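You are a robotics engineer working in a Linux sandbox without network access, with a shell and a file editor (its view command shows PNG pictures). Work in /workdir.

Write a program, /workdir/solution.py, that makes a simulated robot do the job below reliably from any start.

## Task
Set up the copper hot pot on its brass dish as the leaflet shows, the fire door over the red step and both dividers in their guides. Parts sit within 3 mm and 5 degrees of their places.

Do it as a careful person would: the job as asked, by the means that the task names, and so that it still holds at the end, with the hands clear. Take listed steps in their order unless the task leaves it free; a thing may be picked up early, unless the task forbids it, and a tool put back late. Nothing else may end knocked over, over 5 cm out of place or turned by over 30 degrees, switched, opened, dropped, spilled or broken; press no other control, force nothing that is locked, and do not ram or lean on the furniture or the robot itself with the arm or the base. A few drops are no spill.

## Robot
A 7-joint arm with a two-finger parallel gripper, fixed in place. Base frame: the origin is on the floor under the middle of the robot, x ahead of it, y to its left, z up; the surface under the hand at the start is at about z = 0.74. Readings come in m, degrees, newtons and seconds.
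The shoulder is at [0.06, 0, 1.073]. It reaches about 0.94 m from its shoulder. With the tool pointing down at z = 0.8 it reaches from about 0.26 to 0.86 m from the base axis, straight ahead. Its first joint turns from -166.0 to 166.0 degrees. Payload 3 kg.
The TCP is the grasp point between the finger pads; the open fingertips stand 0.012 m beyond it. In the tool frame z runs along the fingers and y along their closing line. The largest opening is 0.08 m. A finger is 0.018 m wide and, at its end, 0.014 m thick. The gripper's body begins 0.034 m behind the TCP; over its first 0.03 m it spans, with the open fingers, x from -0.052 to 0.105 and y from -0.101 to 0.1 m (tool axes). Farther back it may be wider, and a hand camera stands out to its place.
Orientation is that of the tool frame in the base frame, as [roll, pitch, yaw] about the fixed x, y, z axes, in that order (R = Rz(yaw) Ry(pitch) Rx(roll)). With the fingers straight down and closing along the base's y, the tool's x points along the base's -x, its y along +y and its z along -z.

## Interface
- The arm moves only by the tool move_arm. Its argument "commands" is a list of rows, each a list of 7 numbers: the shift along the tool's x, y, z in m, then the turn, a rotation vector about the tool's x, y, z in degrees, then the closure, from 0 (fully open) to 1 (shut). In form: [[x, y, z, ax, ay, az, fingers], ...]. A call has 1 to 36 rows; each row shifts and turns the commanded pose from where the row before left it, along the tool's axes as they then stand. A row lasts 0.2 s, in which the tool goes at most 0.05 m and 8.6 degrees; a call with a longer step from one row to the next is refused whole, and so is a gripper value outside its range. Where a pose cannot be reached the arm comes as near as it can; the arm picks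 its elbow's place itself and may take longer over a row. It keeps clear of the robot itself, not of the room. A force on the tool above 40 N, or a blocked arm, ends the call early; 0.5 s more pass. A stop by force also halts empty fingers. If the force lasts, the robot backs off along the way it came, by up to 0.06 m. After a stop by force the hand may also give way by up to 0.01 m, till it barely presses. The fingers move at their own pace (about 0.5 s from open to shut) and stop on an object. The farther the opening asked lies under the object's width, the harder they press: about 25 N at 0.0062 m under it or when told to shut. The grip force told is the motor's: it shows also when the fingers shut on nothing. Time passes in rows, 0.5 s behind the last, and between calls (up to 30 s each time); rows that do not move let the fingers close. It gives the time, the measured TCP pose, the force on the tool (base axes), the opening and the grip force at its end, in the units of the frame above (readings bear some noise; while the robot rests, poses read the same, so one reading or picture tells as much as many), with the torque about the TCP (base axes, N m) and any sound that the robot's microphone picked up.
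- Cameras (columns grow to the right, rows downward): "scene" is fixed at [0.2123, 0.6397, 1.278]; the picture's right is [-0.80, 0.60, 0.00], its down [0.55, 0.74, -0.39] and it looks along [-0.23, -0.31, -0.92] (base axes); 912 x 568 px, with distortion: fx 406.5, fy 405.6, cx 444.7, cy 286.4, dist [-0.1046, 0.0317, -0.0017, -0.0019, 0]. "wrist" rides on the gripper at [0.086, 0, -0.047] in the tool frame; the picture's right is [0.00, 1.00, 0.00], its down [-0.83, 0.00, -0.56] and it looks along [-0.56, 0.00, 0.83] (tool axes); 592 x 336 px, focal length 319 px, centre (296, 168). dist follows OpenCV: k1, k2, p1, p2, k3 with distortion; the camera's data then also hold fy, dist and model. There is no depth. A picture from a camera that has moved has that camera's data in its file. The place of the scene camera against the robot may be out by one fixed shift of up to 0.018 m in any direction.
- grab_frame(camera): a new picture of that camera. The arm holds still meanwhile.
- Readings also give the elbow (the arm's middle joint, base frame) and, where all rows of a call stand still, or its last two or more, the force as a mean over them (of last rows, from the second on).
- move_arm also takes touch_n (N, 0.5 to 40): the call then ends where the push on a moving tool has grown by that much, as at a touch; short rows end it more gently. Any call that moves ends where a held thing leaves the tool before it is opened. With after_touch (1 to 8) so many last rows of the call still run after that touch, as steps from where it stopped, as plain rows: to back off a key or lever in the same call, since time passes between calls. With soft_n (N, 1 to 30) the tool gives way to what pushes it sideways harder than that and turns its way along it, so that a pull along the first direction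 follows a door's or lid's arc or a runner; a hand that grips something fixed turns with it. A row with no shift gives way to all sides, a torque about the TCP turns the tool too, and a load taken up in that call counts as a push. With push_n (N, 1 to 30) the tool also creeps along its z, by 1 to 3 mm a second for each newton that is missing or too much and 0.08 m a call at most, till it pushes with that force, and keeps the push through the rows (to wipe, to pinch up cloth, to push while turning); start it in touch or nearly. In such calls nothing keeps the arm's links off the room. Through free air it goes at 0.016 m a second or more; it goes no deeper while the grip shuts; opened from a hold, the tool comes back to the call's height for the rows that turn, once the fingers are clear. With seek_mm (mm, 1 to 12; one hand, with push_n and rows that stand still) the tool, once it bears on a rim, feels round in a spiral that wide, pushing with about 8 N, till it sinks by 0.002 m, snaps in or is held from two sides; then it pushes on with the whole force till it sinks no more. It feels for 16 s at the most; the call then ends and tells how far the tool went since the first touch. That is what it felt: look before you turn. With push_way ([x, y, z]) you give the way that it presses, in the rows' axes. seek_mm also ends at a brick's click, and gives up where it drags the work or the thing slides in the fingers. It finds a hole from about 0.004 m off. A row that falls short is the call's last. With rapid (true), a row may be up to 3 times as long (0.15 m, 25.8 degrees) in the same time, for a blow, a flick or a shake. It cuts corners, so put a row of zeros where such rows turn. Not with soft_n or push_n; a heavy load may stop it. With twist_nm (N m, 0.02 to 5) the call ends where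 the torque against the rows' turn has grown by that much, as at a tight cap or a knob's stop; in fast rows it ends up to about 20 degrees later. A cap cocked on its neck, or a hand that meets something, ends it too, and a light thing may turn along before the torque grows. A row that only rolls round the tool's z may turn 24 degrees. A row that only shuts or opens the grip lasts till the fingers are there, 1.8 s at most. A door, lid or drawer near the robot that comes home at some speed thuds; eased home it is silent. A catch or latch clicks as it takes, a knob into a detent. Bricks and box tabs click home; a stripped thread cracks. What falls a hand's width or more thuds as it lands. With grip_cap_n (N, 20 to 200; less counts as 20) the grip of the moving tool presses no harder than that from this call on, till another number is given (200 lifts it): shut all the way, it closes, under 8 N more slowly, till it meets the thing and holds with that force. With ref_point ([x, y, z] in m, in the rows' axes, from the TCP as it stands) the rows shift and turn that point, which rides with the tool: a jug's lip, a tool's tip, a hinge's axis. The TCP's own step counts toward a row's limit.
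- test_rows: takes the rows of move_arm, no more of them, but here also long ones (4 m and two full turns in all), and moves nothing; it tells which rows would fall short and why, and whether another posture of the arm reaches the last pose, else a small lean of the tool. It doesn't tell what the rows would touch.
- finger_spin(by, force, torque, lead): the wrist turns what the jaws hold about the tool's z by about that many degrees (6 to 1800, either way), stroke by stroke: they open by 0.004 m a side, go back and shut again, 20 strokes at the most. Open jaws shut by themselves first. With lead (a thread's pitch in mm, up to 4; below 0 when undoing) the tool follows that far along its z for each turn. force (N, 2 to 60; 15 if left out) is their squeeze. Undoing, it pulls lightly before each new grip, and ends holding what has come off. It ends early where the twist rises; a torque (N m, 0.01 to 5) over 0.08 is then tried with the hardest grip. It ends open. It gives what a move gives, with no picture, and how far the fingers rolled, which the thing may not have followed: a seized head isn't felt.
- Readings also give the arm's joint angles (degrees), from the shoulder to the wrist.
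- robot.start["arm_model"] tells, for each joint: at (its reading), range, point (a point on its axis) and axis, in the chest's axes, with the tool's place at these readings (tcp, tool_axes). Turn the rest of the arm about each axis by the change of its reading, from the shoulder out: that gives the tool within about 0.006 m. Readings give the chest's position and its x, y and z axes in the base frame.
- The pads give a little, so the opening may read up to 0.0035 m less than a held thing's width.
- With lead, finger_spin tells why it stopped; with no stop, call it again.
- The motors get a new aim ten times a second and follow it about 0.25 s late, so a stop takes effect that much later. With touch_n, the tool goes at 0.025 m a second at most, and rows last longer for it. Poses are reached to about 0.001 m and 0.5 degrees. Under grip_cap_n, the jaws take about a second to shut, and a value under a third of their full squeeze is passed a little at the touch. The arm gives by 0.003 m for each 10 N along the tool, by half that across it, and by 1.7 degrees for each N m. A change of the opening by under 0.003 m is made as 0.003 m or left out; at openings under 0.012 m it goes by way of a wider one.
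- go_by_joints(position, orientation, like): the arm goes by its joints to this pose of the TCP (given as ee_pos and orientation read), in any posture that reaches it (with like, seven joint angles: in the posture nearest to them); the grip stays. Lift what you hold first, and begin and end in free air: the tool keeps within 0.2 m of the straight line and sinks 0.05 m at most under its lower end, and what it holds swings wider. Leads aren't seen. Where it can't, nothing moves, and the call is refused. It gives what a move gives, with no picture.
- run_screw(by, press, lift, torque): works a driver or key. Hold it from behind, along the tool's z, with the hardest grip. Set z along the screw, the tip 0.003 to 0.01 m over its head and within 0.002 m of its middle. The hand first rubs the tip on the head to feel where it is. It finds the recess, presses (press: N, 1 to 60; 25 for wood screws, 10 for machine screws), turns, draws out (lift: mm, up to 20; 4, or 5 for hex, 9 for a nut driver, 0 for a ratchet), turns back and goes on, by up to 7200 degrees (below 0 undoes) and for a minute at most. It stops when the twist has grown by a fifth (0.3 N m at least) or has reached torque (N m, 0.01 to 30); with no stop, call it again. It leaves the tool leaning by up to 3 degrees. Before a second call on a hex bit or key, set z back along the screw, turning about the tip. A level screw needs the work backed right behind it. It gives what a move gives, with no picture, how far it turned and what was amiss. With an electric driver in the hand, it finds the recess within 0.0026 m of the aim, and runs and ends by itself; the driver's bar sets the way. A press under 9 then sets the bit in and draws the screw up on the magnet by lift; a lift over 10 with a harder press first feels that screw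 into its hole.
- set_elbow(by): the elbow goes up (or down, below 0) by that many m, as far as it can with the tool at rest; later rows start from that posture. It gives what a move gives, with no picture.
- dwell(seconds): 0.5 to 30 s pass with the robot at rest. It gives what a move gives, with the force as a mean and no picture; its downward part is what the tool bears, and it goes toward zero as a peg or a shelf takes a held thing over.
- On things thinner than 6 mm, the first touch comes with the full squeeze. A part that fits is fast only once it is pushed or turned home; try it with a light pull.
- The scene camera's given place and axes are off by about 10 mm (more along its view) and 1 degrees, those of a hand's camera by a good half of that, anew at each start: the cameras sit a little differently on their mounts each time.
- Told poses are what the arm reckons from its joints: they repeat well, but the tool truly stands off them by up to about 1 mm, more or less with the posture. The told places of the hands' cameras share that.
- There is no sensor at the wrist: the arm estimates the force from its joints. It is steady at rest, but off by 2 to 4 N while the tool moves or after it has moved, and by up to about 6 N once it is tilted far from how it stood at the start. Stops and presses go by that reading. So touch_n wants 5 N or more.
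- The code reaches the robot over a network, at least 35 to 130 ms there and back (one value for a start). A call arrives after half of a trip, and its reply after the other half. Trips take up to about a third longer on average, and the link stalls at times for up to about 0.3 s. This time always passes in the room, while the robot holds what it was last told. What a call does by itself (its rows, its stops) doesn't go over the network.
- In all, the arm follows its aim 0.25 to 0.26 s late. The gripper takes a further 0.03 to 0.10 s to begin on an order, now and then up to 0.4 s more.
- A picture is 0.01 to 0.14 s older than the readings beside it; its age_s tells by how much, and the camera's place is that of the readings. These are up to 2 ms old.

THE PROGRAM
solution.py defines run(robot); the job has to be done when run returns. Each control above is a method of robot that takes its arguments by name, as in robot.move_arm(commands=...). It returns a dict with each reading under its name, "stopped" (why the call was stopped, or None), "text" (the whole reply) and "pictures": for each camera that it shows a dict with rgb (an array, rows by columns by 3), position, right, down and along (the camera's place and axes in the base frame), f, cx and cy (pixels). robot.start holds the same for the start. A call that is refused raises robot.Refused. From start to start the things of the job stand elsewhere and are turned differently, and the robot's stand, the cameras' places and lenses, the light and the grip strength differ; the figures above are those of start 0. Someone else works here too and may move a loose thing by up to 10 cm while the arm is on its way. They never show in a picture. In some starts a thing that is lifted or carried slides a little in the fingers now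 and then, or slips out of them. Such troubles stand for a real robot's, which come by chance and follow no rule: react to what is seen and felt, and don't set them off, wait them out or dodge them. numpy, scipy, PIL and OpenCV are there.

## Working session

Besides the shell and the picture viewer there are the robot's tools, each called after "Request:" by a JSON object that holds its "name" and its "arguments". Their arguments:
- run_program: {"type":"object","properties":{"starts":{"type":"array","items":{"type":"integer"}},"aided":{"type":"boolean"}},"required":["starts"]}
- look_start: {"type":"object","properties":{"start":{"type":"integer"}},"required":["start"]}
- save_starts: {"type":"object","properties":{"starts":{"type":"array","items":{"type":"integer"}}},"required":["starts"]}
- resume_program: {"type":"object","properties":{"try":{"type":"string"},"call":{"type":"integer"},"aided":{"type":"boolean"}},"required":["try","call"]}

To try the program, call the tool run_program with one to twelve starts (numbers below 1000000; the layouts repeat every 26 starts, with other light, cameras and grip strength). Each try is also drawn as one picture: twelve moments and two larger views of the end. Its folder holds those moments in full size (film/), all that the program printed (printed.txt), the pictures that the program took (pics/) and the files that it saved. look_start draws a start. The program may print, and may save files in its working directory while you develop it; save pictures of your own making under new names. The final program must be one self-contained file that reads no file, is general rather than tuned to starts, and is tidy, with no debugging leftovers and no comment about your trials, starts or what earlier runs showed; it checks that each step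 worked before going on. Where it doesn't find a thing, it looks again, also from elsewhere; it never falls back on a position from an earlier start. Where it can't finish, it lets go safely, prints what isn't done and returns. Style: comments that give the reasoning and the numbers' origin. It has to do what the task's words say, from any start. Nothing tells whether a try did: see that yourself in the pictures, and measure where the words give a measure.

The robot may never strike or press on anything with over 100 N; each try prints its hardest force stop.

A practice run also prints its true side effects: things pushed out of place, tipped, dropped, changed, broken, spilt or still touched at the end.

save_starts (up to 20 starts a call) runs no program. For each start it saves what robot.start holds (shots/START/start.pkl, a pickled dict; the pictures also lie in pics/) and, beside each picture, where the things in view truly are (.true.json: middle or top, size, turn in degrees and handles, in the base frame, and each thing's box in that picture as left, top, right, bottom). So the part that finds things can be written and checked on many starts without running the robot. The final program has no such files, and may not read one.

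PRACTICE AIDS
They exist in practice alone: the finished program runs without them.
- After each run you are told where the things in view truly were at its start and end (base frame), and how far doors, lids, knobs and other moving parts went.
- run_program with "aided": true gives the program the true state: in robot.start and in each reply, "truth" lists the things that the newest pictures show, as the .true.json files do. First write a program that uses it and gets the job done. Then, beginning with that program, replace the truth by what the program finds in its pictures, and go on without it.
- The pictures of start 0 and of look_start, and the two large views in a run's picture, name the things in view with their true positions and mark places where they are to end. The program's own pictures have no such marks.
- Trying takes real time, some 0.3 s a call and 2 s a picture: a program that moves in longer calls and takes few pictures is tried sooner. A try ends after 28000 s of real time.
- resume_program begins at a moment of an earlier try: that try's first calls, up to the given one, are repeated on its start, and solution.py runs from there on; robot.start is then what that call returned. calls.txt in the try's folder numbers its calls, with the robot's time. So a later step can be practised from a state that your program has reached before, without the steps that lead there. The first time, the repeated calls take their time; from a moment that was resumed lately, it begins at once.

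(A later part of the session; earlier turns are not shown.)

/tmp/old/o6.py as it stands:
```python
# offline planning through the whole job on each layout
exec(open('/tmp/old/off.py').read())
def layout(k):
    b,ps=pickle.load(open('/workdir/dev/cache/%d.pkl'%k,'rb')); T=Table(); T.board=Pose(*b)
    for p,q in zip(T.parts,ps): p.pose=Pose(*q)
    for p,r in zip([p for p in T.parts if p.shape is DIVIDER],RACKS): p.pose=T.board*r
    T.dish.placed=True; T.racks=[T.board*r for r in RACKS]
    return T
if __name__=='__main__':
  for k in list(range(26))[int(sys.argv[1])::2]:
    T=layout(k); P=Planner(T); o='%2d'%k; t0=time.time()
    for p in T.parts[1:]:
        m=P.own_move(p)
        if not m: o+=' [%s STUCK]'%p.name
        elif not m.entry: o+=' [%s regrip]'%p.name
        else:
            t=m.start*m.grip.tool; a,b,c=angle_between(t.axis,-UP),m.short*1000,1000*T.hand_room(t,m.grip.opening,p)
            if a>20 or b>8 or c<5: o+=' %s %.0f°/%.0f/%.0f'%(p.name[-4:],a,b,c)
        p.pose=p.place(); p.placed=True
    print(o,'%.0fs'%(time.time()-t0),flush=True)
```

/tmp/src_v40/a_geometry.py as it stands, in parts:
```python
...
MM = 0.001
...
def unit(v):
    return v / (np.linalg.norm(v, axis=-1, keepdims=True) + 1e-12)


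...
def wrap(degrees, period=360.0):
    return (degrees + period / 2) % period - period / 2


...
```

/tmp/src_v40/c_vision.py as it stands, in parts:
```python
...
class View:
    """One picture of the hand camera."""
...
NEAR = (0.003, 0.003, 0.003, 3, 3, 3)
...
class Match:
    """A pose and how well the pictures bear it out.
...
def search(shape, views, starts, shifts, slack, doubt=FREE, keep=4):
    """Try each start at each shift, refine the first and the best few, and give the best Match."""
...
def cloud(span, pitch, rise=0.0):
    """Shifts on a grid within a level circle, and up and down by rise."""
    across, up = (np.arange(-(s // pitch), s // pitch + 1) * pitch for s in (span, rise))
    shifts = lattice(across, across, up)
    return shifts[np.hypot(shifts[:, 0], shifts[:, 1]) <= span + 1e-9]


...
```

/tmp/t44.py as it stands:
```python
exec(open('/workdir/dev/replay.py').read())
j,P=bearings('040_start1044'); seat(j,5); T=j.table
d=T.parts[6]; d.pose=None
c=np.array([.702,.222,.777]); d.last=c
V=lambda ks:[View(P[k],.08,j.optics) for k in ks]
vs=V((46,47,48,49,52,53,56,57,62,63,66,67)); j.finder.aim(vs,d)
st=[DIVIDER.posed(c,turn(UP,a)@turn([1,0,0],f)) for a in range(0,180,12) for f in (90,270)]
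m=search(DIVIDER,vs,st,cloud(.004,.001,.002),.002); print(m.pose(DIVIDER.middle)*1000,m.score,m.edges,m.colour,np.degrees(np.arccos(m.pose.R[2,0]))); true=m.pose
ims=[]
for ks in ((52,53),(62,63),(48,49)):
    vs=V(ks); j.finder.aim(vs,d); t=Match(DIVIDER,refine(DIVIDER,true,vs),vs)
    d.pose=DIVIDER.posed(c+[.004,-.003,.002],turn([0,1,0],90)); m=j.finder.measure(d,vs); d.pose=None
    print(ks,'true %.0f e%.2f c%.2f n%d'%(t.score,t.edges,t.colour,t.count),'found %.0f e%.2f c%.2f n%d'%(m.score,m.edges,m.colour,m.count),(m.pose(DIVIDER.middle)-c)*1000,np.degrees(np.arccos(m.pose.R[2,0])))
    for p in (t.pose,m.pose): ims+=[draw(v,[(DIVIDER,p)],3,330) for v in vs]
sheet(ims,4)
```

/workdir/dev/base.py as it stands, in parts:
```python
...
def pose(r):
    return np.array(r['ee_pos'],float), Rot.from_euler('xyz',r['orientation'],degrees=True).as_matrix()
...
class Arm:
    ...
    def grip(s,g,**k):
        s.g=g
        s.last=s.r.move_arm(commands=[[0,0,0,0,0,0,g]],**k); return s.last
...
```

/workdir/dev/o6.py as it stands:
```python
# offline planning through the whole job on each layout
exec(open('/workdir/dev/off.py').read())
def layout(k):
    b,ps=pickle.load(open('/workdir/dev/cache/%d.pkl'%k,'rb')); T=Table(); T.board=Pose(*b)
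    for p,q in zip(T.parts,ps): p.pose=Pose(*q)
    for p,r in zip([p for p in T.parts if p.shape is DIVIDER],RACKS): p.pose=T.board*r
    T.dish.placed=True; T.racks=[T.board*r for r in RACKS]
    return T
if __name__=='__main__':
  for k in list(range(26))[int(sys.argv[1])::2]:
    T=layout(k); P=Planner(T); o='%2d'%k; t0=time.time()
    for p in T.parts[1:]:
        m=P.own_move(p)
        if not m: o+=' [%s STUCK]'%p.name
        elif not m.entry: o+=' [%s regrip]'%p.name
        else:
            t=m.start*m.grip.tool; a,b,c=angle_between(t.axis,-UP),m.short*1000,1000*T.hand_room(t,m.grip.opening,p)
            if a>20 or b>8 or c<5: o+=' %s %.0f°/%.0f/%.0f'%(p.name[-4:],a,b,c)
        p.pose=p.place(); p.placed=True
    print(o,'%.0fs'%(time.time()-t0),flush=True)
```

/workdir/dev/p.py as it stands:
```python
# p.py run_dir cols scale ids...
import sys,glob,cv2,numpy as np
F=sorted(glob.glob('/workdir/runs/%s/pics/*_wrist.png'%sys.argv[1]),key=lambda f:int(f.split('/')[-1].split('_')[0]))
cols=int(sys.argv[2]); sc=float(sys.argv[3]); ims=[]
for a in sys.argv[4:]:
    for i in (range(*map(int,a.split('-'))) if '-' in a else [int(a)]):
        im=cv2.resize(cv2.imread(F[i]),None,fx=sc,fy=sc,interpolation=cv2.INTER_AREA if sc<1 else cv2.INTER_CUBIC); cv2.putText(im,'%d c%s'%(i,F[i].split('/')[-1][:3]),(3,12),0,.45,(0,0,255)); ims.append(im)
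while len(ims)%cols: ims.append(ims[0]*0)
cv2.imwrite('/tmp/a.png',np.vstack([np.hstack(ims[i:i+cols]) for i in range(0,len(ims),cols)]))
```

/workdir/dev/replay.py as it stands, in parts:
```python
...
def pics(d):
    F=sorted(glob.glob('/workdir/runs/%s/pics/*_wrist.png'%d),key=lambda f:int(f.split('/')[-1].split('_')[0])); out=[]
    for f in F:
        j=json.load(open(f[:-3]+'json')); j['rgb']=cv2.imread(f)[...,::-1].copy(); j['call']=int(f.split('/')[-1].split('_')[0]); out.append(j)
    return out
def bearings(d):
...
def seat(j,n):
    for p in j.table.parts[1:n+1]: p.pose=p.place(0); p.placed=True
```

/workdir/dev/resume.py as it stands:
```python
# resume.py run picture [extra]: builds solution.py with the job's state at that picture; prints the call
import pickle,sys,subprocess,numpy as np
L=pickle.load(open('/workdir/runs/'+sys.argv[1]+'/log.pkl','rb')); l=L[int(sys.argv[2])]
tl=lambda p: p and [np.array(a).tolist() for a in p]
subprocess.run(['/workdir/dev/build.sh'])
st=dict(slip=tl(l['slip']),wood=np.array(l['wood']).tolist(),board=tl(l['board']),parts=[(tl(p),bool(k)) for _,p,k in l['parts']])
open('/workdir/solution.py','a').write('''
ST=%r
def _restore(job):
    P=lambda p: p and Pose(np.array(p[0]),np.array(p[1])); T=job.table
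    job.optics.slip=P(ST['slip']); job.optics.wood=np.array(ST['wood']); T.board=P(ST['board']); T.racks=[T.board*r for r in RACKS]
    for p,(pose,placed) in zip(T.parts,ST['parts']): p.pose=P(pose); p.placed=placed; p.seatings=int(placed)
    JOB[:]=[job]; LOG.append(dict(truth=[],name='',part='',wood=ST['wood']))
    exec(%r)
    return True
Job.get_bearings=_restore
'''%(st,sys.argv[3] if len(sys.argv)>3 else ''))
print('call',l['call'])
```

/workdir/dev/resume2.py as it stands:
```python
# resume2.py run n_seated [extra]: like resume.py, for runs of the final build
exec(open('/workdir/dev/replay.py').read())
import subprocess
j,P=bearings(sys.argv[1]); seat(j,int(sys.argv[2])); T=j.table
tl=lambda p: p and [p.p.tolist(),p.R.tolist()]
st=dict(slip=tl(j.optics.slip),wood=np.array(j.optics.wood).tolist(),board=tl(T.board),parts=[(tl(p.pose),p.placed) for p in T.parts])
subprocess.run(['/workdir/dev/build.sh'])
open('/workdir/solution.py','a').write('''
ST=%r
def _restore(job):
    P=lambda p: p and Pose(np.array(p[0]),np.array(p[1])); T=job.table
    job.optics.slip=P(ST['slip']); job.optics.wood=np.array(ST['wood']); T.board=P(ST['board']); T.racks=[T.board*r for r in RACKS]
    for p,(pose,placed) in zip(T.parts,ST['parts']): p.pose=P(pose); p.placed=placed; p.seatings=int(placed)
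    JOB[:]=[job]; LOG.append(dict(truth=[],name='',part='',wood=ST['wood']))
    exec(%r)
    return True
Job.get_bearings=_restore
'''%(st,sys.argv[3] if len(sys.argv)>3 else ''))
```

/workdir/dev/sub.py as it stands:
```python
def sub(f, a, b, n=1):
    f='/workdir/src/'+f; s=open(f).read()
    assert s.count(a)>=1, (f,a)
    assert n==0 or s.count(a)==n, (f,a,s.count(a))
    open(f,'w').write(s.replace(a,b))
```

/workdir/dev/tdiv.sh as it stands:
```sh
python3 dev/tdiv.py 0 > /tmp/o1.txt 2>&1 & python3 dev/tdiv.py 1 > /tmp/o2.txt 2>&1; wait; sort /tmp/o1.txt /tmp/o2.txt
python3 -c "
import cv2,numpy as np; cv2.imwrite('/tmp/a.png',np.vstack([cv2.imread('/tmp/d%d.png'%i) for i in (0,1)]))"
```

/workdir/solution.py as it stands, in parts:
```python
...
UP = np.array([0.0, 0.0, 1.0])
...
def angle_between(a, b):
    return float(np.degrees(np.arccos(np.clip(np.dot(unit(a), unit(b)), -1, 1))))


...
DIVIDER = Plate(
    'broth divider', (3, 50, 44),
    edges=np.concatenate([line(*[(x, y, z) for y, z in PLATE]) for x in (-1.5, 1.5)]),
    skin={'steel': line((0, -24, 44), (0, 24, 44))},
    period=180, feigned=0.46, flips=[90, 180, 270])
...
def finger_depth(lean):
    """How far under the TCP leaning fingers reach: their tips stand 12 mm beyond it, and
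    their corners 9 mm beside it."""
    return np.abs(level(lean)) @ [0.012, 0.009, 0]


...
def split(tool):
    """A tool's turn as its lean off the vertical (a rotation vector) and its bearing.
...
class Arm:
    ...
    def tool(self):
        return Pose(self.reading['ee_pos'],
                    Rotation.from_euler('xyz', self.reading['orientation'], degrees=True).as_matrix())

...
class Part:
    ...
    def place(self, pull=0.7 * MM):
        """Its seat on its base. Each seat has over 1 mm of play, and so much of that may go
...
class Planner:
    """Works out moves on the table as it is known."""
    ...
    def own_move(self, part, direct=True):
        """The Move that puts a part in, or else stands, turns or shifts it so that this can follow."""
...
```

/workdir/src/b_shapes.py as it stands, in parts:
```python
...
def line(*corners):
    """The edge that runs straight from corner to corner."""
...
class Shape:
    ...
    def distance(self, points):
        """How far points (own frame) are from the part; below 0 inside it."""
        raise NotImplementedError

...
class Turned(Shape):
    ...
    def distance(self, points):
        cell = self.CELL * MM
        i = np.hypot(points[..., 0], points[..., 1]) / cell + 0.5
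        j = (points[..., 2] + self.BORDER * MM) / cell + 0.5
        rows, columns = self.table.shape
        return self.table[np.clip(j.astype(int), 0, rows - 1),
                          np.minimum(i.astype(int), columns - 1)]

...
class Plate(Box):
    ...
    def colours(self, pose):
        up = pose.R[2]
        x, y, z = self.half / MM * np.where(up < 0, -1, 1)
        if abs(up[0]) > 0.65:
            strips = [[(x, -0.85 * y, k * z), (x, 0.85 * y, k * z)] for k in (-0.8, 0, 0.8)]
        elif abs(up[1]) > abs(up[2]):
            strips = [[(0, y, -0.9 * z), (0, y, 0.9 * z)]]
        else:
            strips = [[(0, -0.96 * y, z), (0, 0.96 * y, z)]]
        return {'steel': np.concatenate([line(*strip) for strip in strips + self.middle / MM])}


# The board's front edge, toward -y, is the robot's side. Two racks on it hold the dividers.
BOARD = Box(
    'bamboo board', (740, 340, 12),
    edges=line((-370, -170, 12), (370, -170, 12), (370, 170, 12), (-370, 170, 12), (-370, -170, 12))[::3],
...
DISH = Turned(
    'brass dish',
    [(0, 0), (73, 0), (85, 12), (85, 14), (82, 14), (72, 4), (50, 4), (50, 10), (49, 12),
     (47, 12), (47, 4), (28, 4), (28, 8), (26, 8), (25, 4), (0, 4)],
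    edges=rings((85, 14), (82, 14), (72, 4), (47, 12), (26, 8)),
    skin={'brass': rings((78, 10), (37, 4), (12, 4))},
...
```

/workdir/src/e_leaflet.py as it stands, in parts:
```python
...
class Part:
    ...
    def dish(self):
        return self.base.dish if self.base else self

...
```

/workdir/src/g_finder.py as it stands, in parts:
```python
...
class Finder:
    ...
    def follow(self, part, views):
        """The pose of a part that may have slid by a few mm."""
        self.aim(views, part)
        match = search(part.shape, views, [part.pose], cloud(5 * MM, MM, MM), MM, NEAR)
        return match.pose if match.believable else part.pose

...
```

View /tmp/a.png

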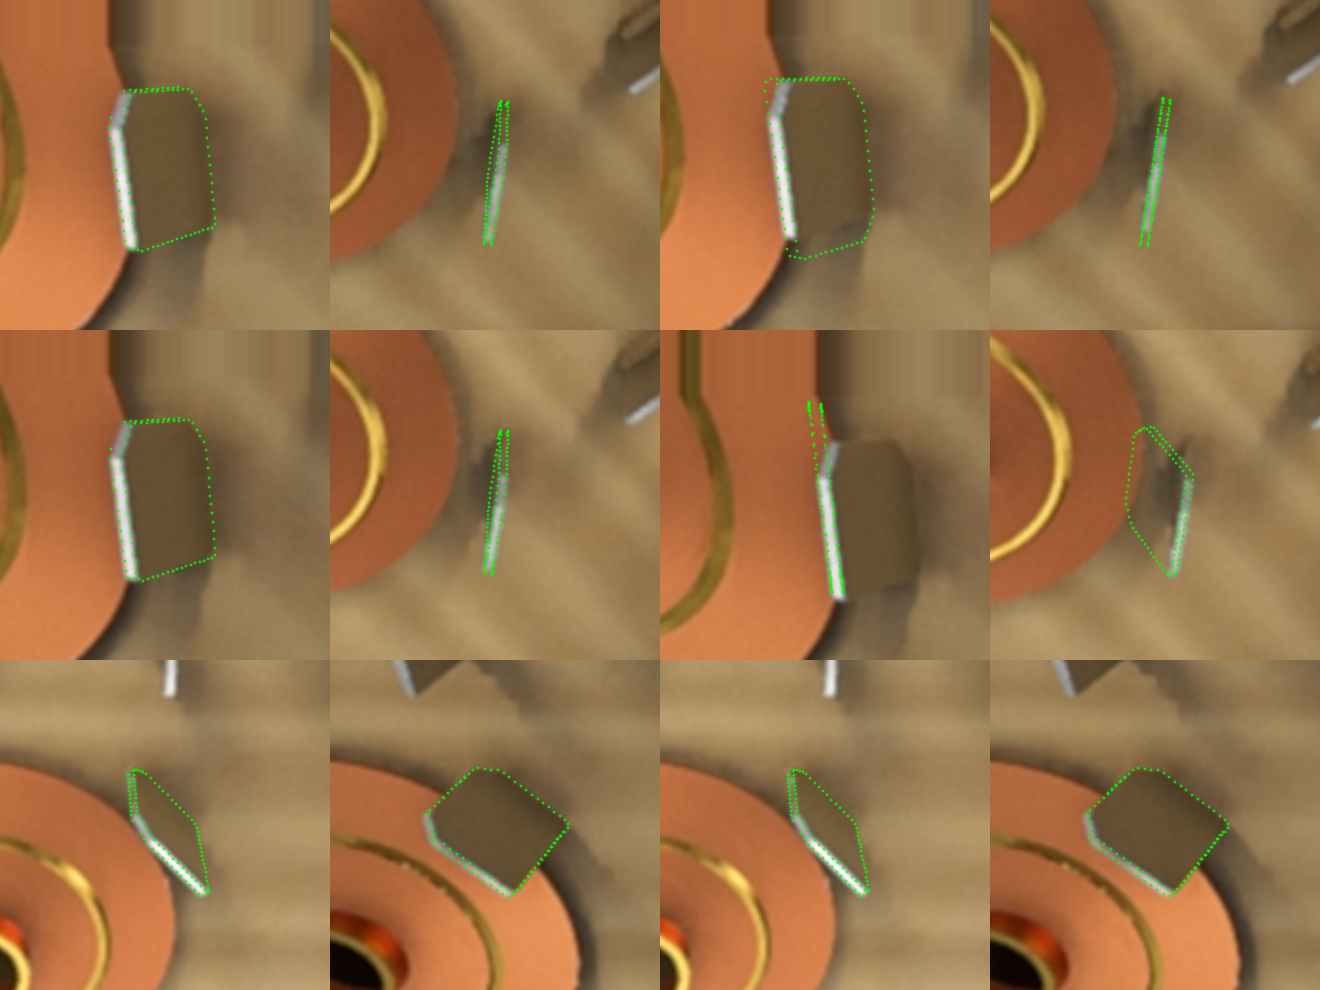

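```bash
cd /workdir; cat > /tmp/e2.py <<'E'
exec(open('/workdir/dev/sub.py').read())
sub('b_shapes.py','''        return {'steel': np.concatenate([line(*strip) for strip in strips + self.middle / MM])}
''','''        return {'steel': np.concatenate([line(*strip) for strip in strips + self.middle / MM])}

    def hides(self, points, eye):
        # Seen within 6 degrees of edge-on, its far edges fall in with the near ones and must not count twice.
        return super().hides(points, eye) | (self.distance(points + 0.02 * unit(eye - points)) < 0.002)
''')
E
python3 /tmp/e2.py; python3 /tmp/t44.py;  bash dev/tdiv.sh
```

```text
[702.3 223.  777.2] 366.3634954986306 0.6082666879140297 0.921057750017215 89.72699753415763
(52, 53) true 59 e0.62 c0.96 n156 found 59 e0.62 c0.96 n156 [0.2 1.  0.7] 89.64156110211319
(62, 63) true 55 e0.59 c0.96 n156 found 56 e0.60 c0.96 n156 [0.4 1.2 0.5] 89.48394335567356
(48, 49) true 80 e0.68 c0.83 n191 found 81 e0.69 c0.83 n191 [0.1 1.3 0.5] 90.82284463281096
019165:55    far  err [ 0.4 -0.5  0. ] tilt 89/90 slope 1 w66 e0.79 c1.00 True 4s
019165:57    near err [ 0.7  0.1 -1.1] tilt 90/90 slope 0 w125 e0.82 c1.00 True 4s
019165:62    near err [ 0.4  0.1 -0.9] tilt 90/90 slope 0 w127 e0.83 c1.00 True 4s
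027206:50    far  err [-0.9 -1.4 -1.2] tilt 107/108 slope 17 w41 e0.68 c1.00 True 5s
027206:52    near err [-0.8 -0.2 -1.5] tilt 107/108 slope 17 w103 e0.67 c1.00 True 4s
027206:67    near err [-1.  -0.2 -1.9] tilt 108/108 slope 18 w103 e0.66 c1.00 True 4s
027206:70    far  err [ 1.   2.1 -8.8] tilt 108/110 slope 18 w25 e0.60 c1.00 True 24s
027206:75    near err [-0.4 -0.6 -2.4] tilt 112/112 slope 22 w93 e0.61 c1.00 True 4s
027206:78    near err [-1.1 -1.  -1.4] tilt 90/90 slope 0 w118 e0.76 c1.00 True 3s
027208:46    far  err [-0.8  0.1  0.1] tilt 89/90 slope 1 w72 e0.85 c0.95 True 6s
027208:48    near err [-0.5  0.2 -0.8] tilt 90/90 slope 0 w112 e0.83 c0.93 True 4s
027208:52    near err [-0.6  0.3 -1. ] tilt 90/90 slope 0 w115 e0.82 c0.92 True 4s
029211:42    far  err [-0.5  0.1  0.6] tilt 90/90 slope 1 w73 e0.82 c1.00 True 5s
029211:44    near err [-0.3  0.4 -0.5] tilt 90/90 slope 0 w119 e0.78 c1.00 True 4s
1043:106     near err [ 0.3  1.  -1.2] tilt 115/0 slope 25 w46 e0.57 c0.66 True 4s
1043:108     far  err [-0.   1.2 -0.9] tilt 113/0 slope 23 w16 e0.62 c0.68 True 27s
1043:56      far  err [-0.4  0.5  1.4] tilt 60/0 slope 30 w48 e0.79 c1.00 True 5s
1043:60      far  err [97.1  0.7  1. ] tilt 1/0 slope 90 w26 e0.70 c1.00 True 2s
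1043:62      near err [0.  0.2 1. ] tilt 60/0 slope 30 w82 e0.65 c1.00 True 4s
1043:69      near err [0.1 0.2 1.1] tilt 60/0 slope 30 w83 e0.69 c1.00 True 4s
1043:72      near err [-0.5  0.4  0.2] tilt 64/0 slope 26 w83 e0.66 c1.00 True 4s
1043:75      far  err [ 0.1  0.8 -0.2] tilt 115/0 slope 25 w16 e0.63 c0.67 True 27s
1043:80      near err [ 0.5  0.9 -1.4] tilt 115/0 slope 25 w54 e0.62 c0.68 True 4s
1043:82      far  err [ 0.7  0.8 -1.1] tilt 115/0 slope 25 w15 e0.58 c0.54 True 28s
1043:87      near err [ 0.6  1.5 -3. ] tilt 112/0 slope 22 w50 e0.54 c0.64 True 4s
1044:46      far  err [12.3  8.5  2.6] tilt 90/90 slope 63 w16 e0.62 c0.82 True 33s
1044:48      far  err [0.1 1.3 0.6] tilt 89/90 slope 89 w31 e0.69 c0.83 True 28s
1044:52      near err [0.2 1.  0.7] tilt 90/90 slope 90 w59 e0.62 c0.96 True 4s
1044:56      far  err [-0.2  0.9 -0.8] tilt 89/90 slope 89 w24 e0.65 c1.00 True 35s
1044:62      near err [0.4 1.2 0.5] tilt 90/90 slope 89 w56 e0.60 c0.96 True 4s
1044:66      far  err [17.5  1.2 -6.1] tilt 34/90 slope 63 w23 e0.66 c0.88 True 32s
1045:41      far  err [37.3  2.1  6.9] tilt 68/0 slope 44 w5 e0.52 c0.98 True 41s
1045:53      far  NONE 38s
1045:55      near err [ 13.9 -14.9  -0.3] tilt 9/0 slope 88 w38 e0.53 c0.81 True 5s
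1045:57      near err [-10.   -8.8 -11.2] tilt 30/0 slope 82 w40 e0.59 c0.88 True 5s
```

```bash
cd /workdir; grep grab_frame runs/040_start1044/calls.txt | sed -n '45,47p'; sed -n '150,166p' runs/040_start1044/calls.txt | tr '\n' ';'; cat dev/build.sh; python3 dev/resume2.py 040_start1044 5 "d=T.parts[6]; d.pose=None; d.last=np.array([.69,.23,.752])"; tail -3 solution.py | cut -c1-200; python3 - <<'E'
exec(open('/workdir/dev/o6.py').read().split("if __name__")[0])
for k in range(26):
    T=layout(k); P=Planner(T); o='%2d'%k
    for p in T.parts[1:8]:
        if p.shape is DIVIDER:
            m=P.own_move(p); t=m.start*m.grip.tool
            o+='  lean %2.0f short %2.0f y %3.0f tipz %2.0f |'%(angle_between(t.axis,-UP),m.short*1000,m.grip.tool.p[1]*1000,1000*(m.grip.tool.p[2]-finger_depth(m.grip.lean)))
        p.pose=p.place(); p.placed=True
    print(o)
E
```

```text
162 409.8 s grab_frame
170 424.4 s grab_frame
172 427.3 s grab_frame
150 381.7 s move_arm;151 382.7 s move_arm;152 384.5 s move_arm;153 387.1 s move_arm;154 387.2 s grab_frame;155 391.5 s move_arm;156 391.6 s grab_frame;157 401.0 s move_arm;158 401.2 s grab_frame;159 405.5 s move_arm;160 405.6 s grab_frame;161 409.6 s move_arm;162 409.8 s grab_frame;163 411.1 s move_arm;164 413.7 s move_arm;165 414.7 s move_arm;166 417.5 s move_arm;#!/bin/bash
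cd /workdir; cat src/[0a-z]_*.py > solution.py
if [ "$1" = drops ]; then sed '/^#DROPS/r dev/drops.py' dev/tail.py >> solution.py
elif [ "$1" != final ]; then cat dev/tail.py >> solution.py; fi
python3 -m py_compile solution.py && wc -l solution.py
2211 solution.py
    exec('d=T.parts[6]; d.pose=None; d.last=np.array([.69,.23,.752])')
    return True
Job.get_bearings=_restore
 0  lean  8 short  0 y  -8 tipz 24 |  lean  0 short  0 y   0 tipz 24 |
 1  lean  0 short  0 y   0 tipz 24 |  lean  0 short  0 y   0 tipz 24 |
 2  lean  0 short  0 y   0 tipz 24 |  lean  0 short  0 y   0 tipz 24 |
 3  lean  0 short  4 y   0 tipz 30 |  lean  0 short  0 y   0 tipz 24 |
 4  lean  0 short  0 y   0 tipz 24 |  lean  0 short  0 y   0 tipz 24 |
 5  lean  0 short 10 y   0 tipz 24 |  lean  0 short  0 y  -8 tipz 24 |
 6  lean  0 short 10 y   0 tipz 24 |  lean  0 short  0 y   0 tipz 24 |
 7  lean  0 short  3 y -15 tipz 36 |  lean  0 short  0 y   0 tipz 24 |
 8  lean  0 short 10 y   0 tipz 24 |  lean  0 short  0 y  -8 tipz 24 |
 9  lean  0 short 10 y   0 tipz 24 |  lean  0 short  0 y  -8 tipz 24 |
10  lean  0 short  0 y   0 tipz 24 |  lean  0 short  0 y   0 tipz 24 |
11  lean  0 short  0 y   0 tipz 24 |  lean  0 short  0 y   0 tipz 24 |
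12  lean  0 short  0 y   0 tipz 24 |  lean  0 short  0 y   0 tipz 24 |
13  lean 16 short 18 y  15 tipz 24 |  lean  0 short  0 y   0 tipz 24 |
14  lean  0 short  0 y   0 tipz 24 |  lean  0 short  0 y   0 tipz 24 |
15  lean  0 short  0 y   0 tipz 24 |  lean  0 short  0 y   0 tipz 24 |
16  lean  8 short  3 y -15 tipz 36 |  lean  0 short  0 y   0 tipz 24 |
17  lean  0 short 10 y   0 tipz 24 |  lean  0 short  0 y   0 tipz 24 |
18  lean  8 short  0 y   0 tipz 30 |  lean 16 short 10 y   8 tipz 24 |
19  lean  0 short  0 y   0 tipz 24 |  lean  0 short  0 y   0 tipz 24 |
20  lean  0 short  0 y   0 tipz 24 |  lean  0 short  0 y   0 tipz 24 |
21  lean  0 short  0 y   0 tipz 24 |  lean  0 short  0 y   0 tipz 24 |
22  lean  0 short 10 y   0 tipz 24 |  lean  0 short  0 y   0 tipz 24 |
23  lean  0 short 10 y   0 tipz 24 |  lean  0 short  0 y   0 tipz 24 |
24  lean  0 short 10 y   0 tipz 24 |  lean  0 short  0 y   0 tipz 24 |
25  lean  0 short  0 y   0 tipz 24 |  lean  0 short  0 y   0 tipz 24 |
```

Request:
{"name": "resume_program", "arguments": {"try": "040_start1044", "call": 168, "aided": true}}

```text
start 1044: the program ran to its end; ended at 925 s after 184 calls; force stops 0; side effects: none; picture: runs/048_start1044/film.png
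truly, at the start (base frame, m): fuel holder middle [0.356, 0.499, 0.763], turned -131.0 degrees; fuel block middle [0.252, 0.475, 0.766], turned 120.0 degrees; burner ring middle [0.641, 0.274, 0.765], turned -164.0 degrees; fire stand middle [0.2, 0.591, 0.78], turned -46.0 degrees; copper pot middle [0.439, 0.609, 0.803], turned -45.0 degrees; broth divider middle [0.638, 0.154, 0.774], turned -45.0 degrees; broth divider middle [0.694, 0.098, 0.774], turned -45.0 degrees; ring lid middle [0.812, 0.212, 0.77], turned 136.0 degrees; flue pipe middle [0.578, 0.152, 0.783], turned -55.0 degrees; damper cap middle [0.483, 0.241, 0.766], turned 164.0 degrees; bamboo board middle [0.556, 0.398, 0.752], turned -45.0 degrees; brass dish middle [0.588, 0.43, 0.76], turned -45.0 degrees
truly, at the end (base frame, m): fuel holder middle [0.588, 0.43, 0.768], turned -136.0 degrees; fire stand middle [0.589, 0.43, 0.788], turned -43.0 degrees; copper pot middle [0.589, 0.43, 0.862], turned -45.0 degrees; ring lid middle [0.589, 0.43, 0.887], turned 167.0 degrees; flue pipe middle [0.588, 0.43, 0.934], turned -25.0 degrees; damper cap middle [0.589, 0.43, 0.973], turned 165.0 degrees; brass dish middle [0.588, 0.43, 0.76], turned -45.0 degrees; bamboo board middle [0.557, 0.398, 0.752], turned -45.0 degrees; hot pot leaflet middle [0.626, 0.765, 0.873], turned -39.0 degrees
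seek broth divider, call 0 pic 1
move broth divider from tilt 89 to board tilt 89: width 3 part lean 66 world lean 23/23 room 11.4 short 0 run 0, call 38
   [call 45 t=588] STOP stopped in row 6: the held thing left the tool; the commanded pose is  at [0.5867, 0.2375, 0.8457]
broth divider: it slipped out of the fingers
seek broth divider, call 46 pic 16
move broth divider from tilt 90 to board tilt 90: width 44 part lean 90 world lean 0/0 room 0.5 short 0 run 0, call 54
   [call 62 t=633] STOP stopped in row 4: the held thing left the tool; the commanded pose is  at [0.5703, 0.2612, 0.8588]
broth divider: it slipped out of the fingers
seek broth divider, call 63 pic 21
move broth divider from tilt 90 to board tilt 90: width 44 part lean 90 world lean 0/0 room 0.5 short 0 run 0, call 71
move broth divider from tilt 90 to board tilt 0: width 50 part lean 40 world lean 50/40 room 0.5 short 0 run 0, call 87
The hot pot is set up.
cpu 123 s, 49 pictures
```

```bash
cd /workdir; cat runs/040_start1054/printed.txt; python3 dev/p.py 040_start1054 6 0.5 24-66; python3 - <<'E'
exec(open('/workdir/dev/replay.py').read())
P=pics('040_start1054'); print(len(P))
E
```

```text
The hot pot is set up.
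71
```

View /tmp/a.png

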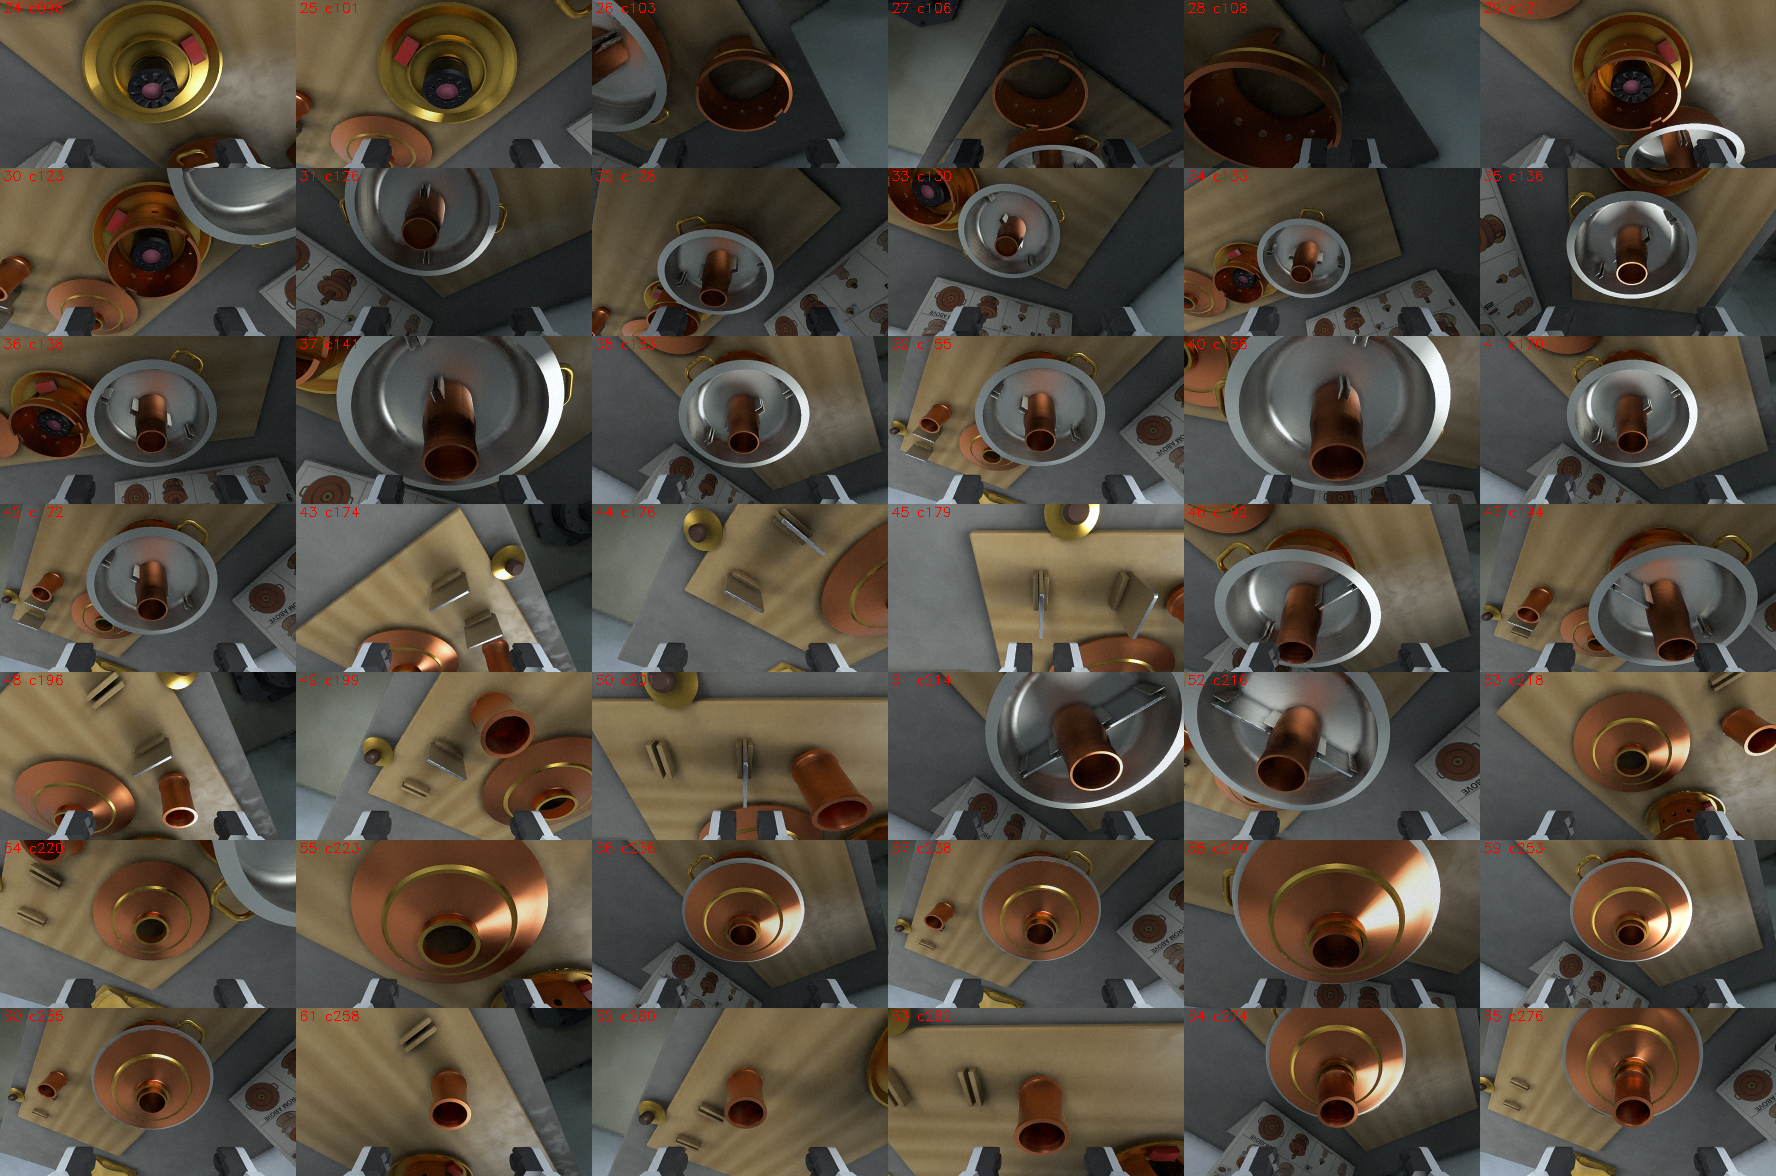

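```bash
cd /workdir; cat > /tmp/t54.py <<'E'
exec(open('/workdir/dev/replay.py').read())
j,P=bearings('040_start1054'); T=j.table; D=T.dish.pose.p.copy(); print('dish',D*1000)
V=lambda ks:[View(P[k],.08,j.optics) for k in ks]
for ks in ((14,15),(19,20),(24,25),(29,30)):
    vs=V(ks); m=search(DISH,vs,[T.dish.pose],cloud(.004,.001,.001),.001,NEAR); print(ks,'dish',(m.pose.p-D)*1000,'%.2f'%m.edges)
seat(j,3)
def f(i,ks):
    p=T.parts[i]; p.pose=p.pose if p.placed else p.place(0); vs=V(ks); p.placed=True; p.pose=j.finder.follow(p,vs); m=Match(p.shape,p.pose,vs)
    print(ks,p.name,(p.pose.p-D)*1000,'tilt %.1f yaw %.1f e%.2f'%(p.pose.tilt,wrap(p.pose.yaw-T.dish.pose.yaw,180),m.edges))
f(4,(29,30))
for ks in ((38,39),(41,42),(46,47),(51,52)): f(5,ks)
for ks in ((56,57),(59,60),(64,65),(69,70)): f(8,ks); f(5,ks)
E
python3 /tmp/t54.py; cat > solution.py <<'E'
def run(robot):
    pass
E
grep grab_frame runs/040_start1054/calls.txt | sed -n '41p;51p;56p;59p;64p'
```

```text
dish [552.8 466.  751.7]
(14, 15) dish [-0.1 -0.  -0. ] 0.65
(19, 20) dish [-0. -0.  0.] 0.70
(24, 25) dish [-0. -0. -0.] 0.66
(29, 30) dish [-0.   0.1  0. ] 0.47
(29, 30) fire stand [-0.7  1.2  4.6] tilt 0.4 yaw 0.0 e0.62
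(38, 39) copper pot [-1.2  1.9 58.2] tilt 0.1 yaw 0.0 e0.77
(41, 42) copper pot [-1.   1.5 58.3] tilt 0.1 yaw 0.0 e0.76
(46, 47) copper pot [-1.   1.7 58.5] tilt 0.1 yaw 0.0 e0.72
(51, 52) copper pot [-0.9  1.6 58.3] tilt 0.1 yaw 0.0 e0.75
(56, 57) ring lid [ -1.    3.5 116.7] tilt 0.2 yaw 0.0 e0.81
(56, 57) copper pot [-1.1  2.5 58.6] tilt 0.1 yaw 0.0 e0.76
(59, 60) ring lid [ -0.8   2.1 116.4] tilt 0.3 yaw -0.0 e0.82
(59, 60) copper pot [-0.6  2.5 58.4] tilt 0.1 yaw 0.0 e0.79
(64, 65) ring lid [ -0.9   1.9 116.6] tilt 0.4 yaw 0.0 e0.66
(64, 65) copper pot [-0.7  2.4 58.5] tilt 0.1 yaw 0.0 e0.54
(69, 70) ring lid [ -1.    1.9 116.5] tilt 0.4 yaw 0.0 e0.67
(69, 70) copper pot [-0.8  2.4 58.4] tilt 0.2 yaw 0.0 e0.56
139 354.5 s grab_frame
179 456.6 s grab_frame
199 505.6 s grab_frame
215 544.1 s grab_frame
234 587.9 s grab_frame
```

```bash
cd /workdir; cp /tmp/solution_v40.py solution.py; cat dev/seats.py; cat dev/tail.py | head -70; ls runs/*/events.pkl | cut -d/ -f2 | tr '\n' ' '
```

```text
import sys,glob,re
for d in sorted(glob.glob('/workdir/runs/%s_start*'%sys.argv[1])):
    T=open(d+'/full.txt').read().split('\n'); o=[]
    for i,l in enumerate(T):
        if l.startswith(('   off place','NOT SEATED')):
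            name=T[i-1][12:25].strip(); v=[float(x) for x in re.findall(r'-?\d+\.\d*',l.split(']')[0])]
            yaw=re.search(r'yaw (-?[\d.]+)',T[i-1])
            o.append('%s%s %.1f%s'%('!' if l[0]=='N' else '',name.split()[1][:3],(v[0]**2+v[1]**2+v[2]**2)**.5,'/%.0f'%((float(yaw.group(1))+22.5)%45-22.5) if yaw else ''))
    print(d[-4:],' '.join(o))


# ======== practice harness (not part of the final program) ========
import pickle, time, traceback, inspect, sys, io
np.set_printoptions(precision=1, suppress=True, linewidth=200)
LOG=[]; TRUTH={}; EVENTS=[]; JOB=[]
class Proxy:
    def __init__(s,r): s.r=r; s.start=r.start; s.Refused=r.Refused; s.t=0; s.n=0
    def __getattr__(s,k):
        f=getattr(s.r,k)
        def g(**a):
            o=f(**a); s.n+=1
            s.t=o.get('time',s.t)
            if k=='move_arm':
                EVENTS.append((s.n,s.t,o['ee_pos'],o['grip_width'],o['stopped'],o['contact_force'],o['joint angles'],len(a['commands']),inspect.stack()[3].function,o['text'][-200:]))
                if o['stopped'] and 'as much as was asked' not in o['stopped']: print('   [call %d t=%.0f] STOP %s at %s'%(s.n,s.t,o['stopped'][:70],o['ee_pos']))
            if k=='grab_frame':
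                s.last=o
            return o
        return g
def _truth(name,near):
    c=[t for t in LOG[-1]['truth'] if t['name']==name]
    return min(c,key=lambda t:np.linalg.norm(np.array(t['centre'])-near)) if c else None
def cmp(tag,shape,pose,m=None):
    if pose is None: print('  ',tag,shape.name,'NONE'); return
    mid=pose(shape.middle); t=_truth(shape.name,mid)
    o='   %-8s %-13s'%(tag,shape.name)
    o+=' err %s tilt %.1f/%d'%((mid-t['centre'])*1000,pose.tilt,t['tilt']) if t else ' at %s tilt %.1f'%(mid*1000,pose.tilt)
    if shape.period: o+=' yaw %.1f/%s'%(pose.yaw,t and t['yaw'])
    if m: o+=' e%.2f c%.2f s%.2f'%(m.edges,m.colour,m.seen)
    print(o)
def hook(name,cls=Job):
    def deco(fn):
        old=getattr(cls,name)
        setattr(cls,name,lambda self,*a,**k: fn(self,lambda: old(self,*a,**k),*a,**k))
    return deco
@hook('picture')
def _(job,call):
    v=call(); o=job.robot.last; T=job.table; JOB[:]=[job]
    st=[f.function for f in inspect.stack() if f.function in Job.__dict__ and f.function not in('picture','look','work')]
    LOG.append(dict(name=st[0] if st else '',part=getattr(job,'now',''),pic=o['pictures']['wrist'],w=job.arm.width,truth=o.get('truth',[]),slip=(job.optics.slip.p,job.optics.slip.R),wood=job.optics.wood,call=job.robot.n,
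        parts=[(p.name,p.pose and (p.pose.p,p.pose.R),p.placed) for p in T.parts],load=job.load and (job.load.name,job.hold.p,job.hold.R),board=T.board and (T.board.p,T.board.R)))
    return v
@hook('calibrate')
def _(job,call):
    call(); cmp('calib',DISH,job.table.dish.pose); print('   slip',job.optics.slip.p*1000,Rotation.from_matrix(job.optics.slip.R).as_rotvec(degrees=True),'wood',np.round(job.optics.wood,2).tolist())
@hook('survey')
def _(job,call,views):
    call(); T=job.table; miss=[p.name for p in T.parts if not p.pose]
    print('   survey pic %d board'%len(LOG),T.board.p*1000,round(T.board.yaw,1))
    if miss: print('survey misses',miss)
    for p in T.parts:
        if p.pose and not p.placed: cmp('survey',p.shape,p.pose)
@hook('fit_in')
def _(job,call,part):
    job.now=part.name; print('== %s  call %d pic %d t=%.0f'%(part.name,job.robot.n,len(LOG),job.robot.t)); return call()
@hook('locate')
def _(job,call,part):
    v=call(); cmp('locate',part.shape,part.pose,(job.finder.aim(v,part),Match(part.shape,part.pose,v))[1])
    if part.base:
        off=part.place().local(part.middle)-part.shape.middle
        if np.linalg.norm(off)<.02: print('   off place' if part.seated() else 'NOT SEATED '+part.name,off*1000,'tilt %.1f'%part.pose.tilt,'rel dish',job.table.dish.pose.local(part.pose.p)*1000)
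    return v
@hook('seek')
def _(job,call,part):
    print('seek %s, call %d pic %d'%(part.name,job.robot.n,len(LOG))); call(); cmp('seek',part.shape,part.pose)
@hook('feel',Arm)
def _(arm,call,goal,*a):
    s=call(); who=inspect.stack()[2].function
    if a[1]<10 or s>.002: print('   feel %s: short %.1f lean %.0f bearing %.0f'%(who,s*1000,angle_between(arm.tool.axis,-UP),split(arm.tool)[1]),arm.reading['contact_force'])
010_start20 011_start26 011_start27 011_start28 011_start29 011_start30 011_start31 011_start32 011_start33 011_start34 011_start35 011_start36 011_start37 012_start38 012_start40 012_start41 012_start42 012_start43 012_start44 012_start45 012_start47 012_start48 012_start49 012_start50 012_start51 013_start39 013_start46 014_start62 014_start65 014_start70 015_start62 015_start70 015_start72 015_start98 016_start107 016_start124 017_start133 017_start150 018_start159 018_start176 019_start160 019_start161 019_start165 019_start166 020_start201 020_start202 020_start203 020_start204 026_start1001 026_start1002 026_start1003 026_start1004 026_start1005 026_start1006 027_start205 027_start206 027_start207 027_start208 028_start1007 028_start1008 028_start1009 028_start1010 028_start1011 028_start1012 028_start1013 028_start1014 029_start209 029_start210 029_start211 029_start212 029_start213 029_start214 030_start1015 030_start1016 030_start1017 030_start1018 030_start1019 030_start1020 031_start1021 031_start1022 031_start1023 031_start1024 032_start1025 032_start1026 032_start1027 032_start1028 032_start1029 032_start1030 032_start1031 032_start1048 033_start1048 034_start1048 036_start1026 039_start1043 048_start1044 
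```

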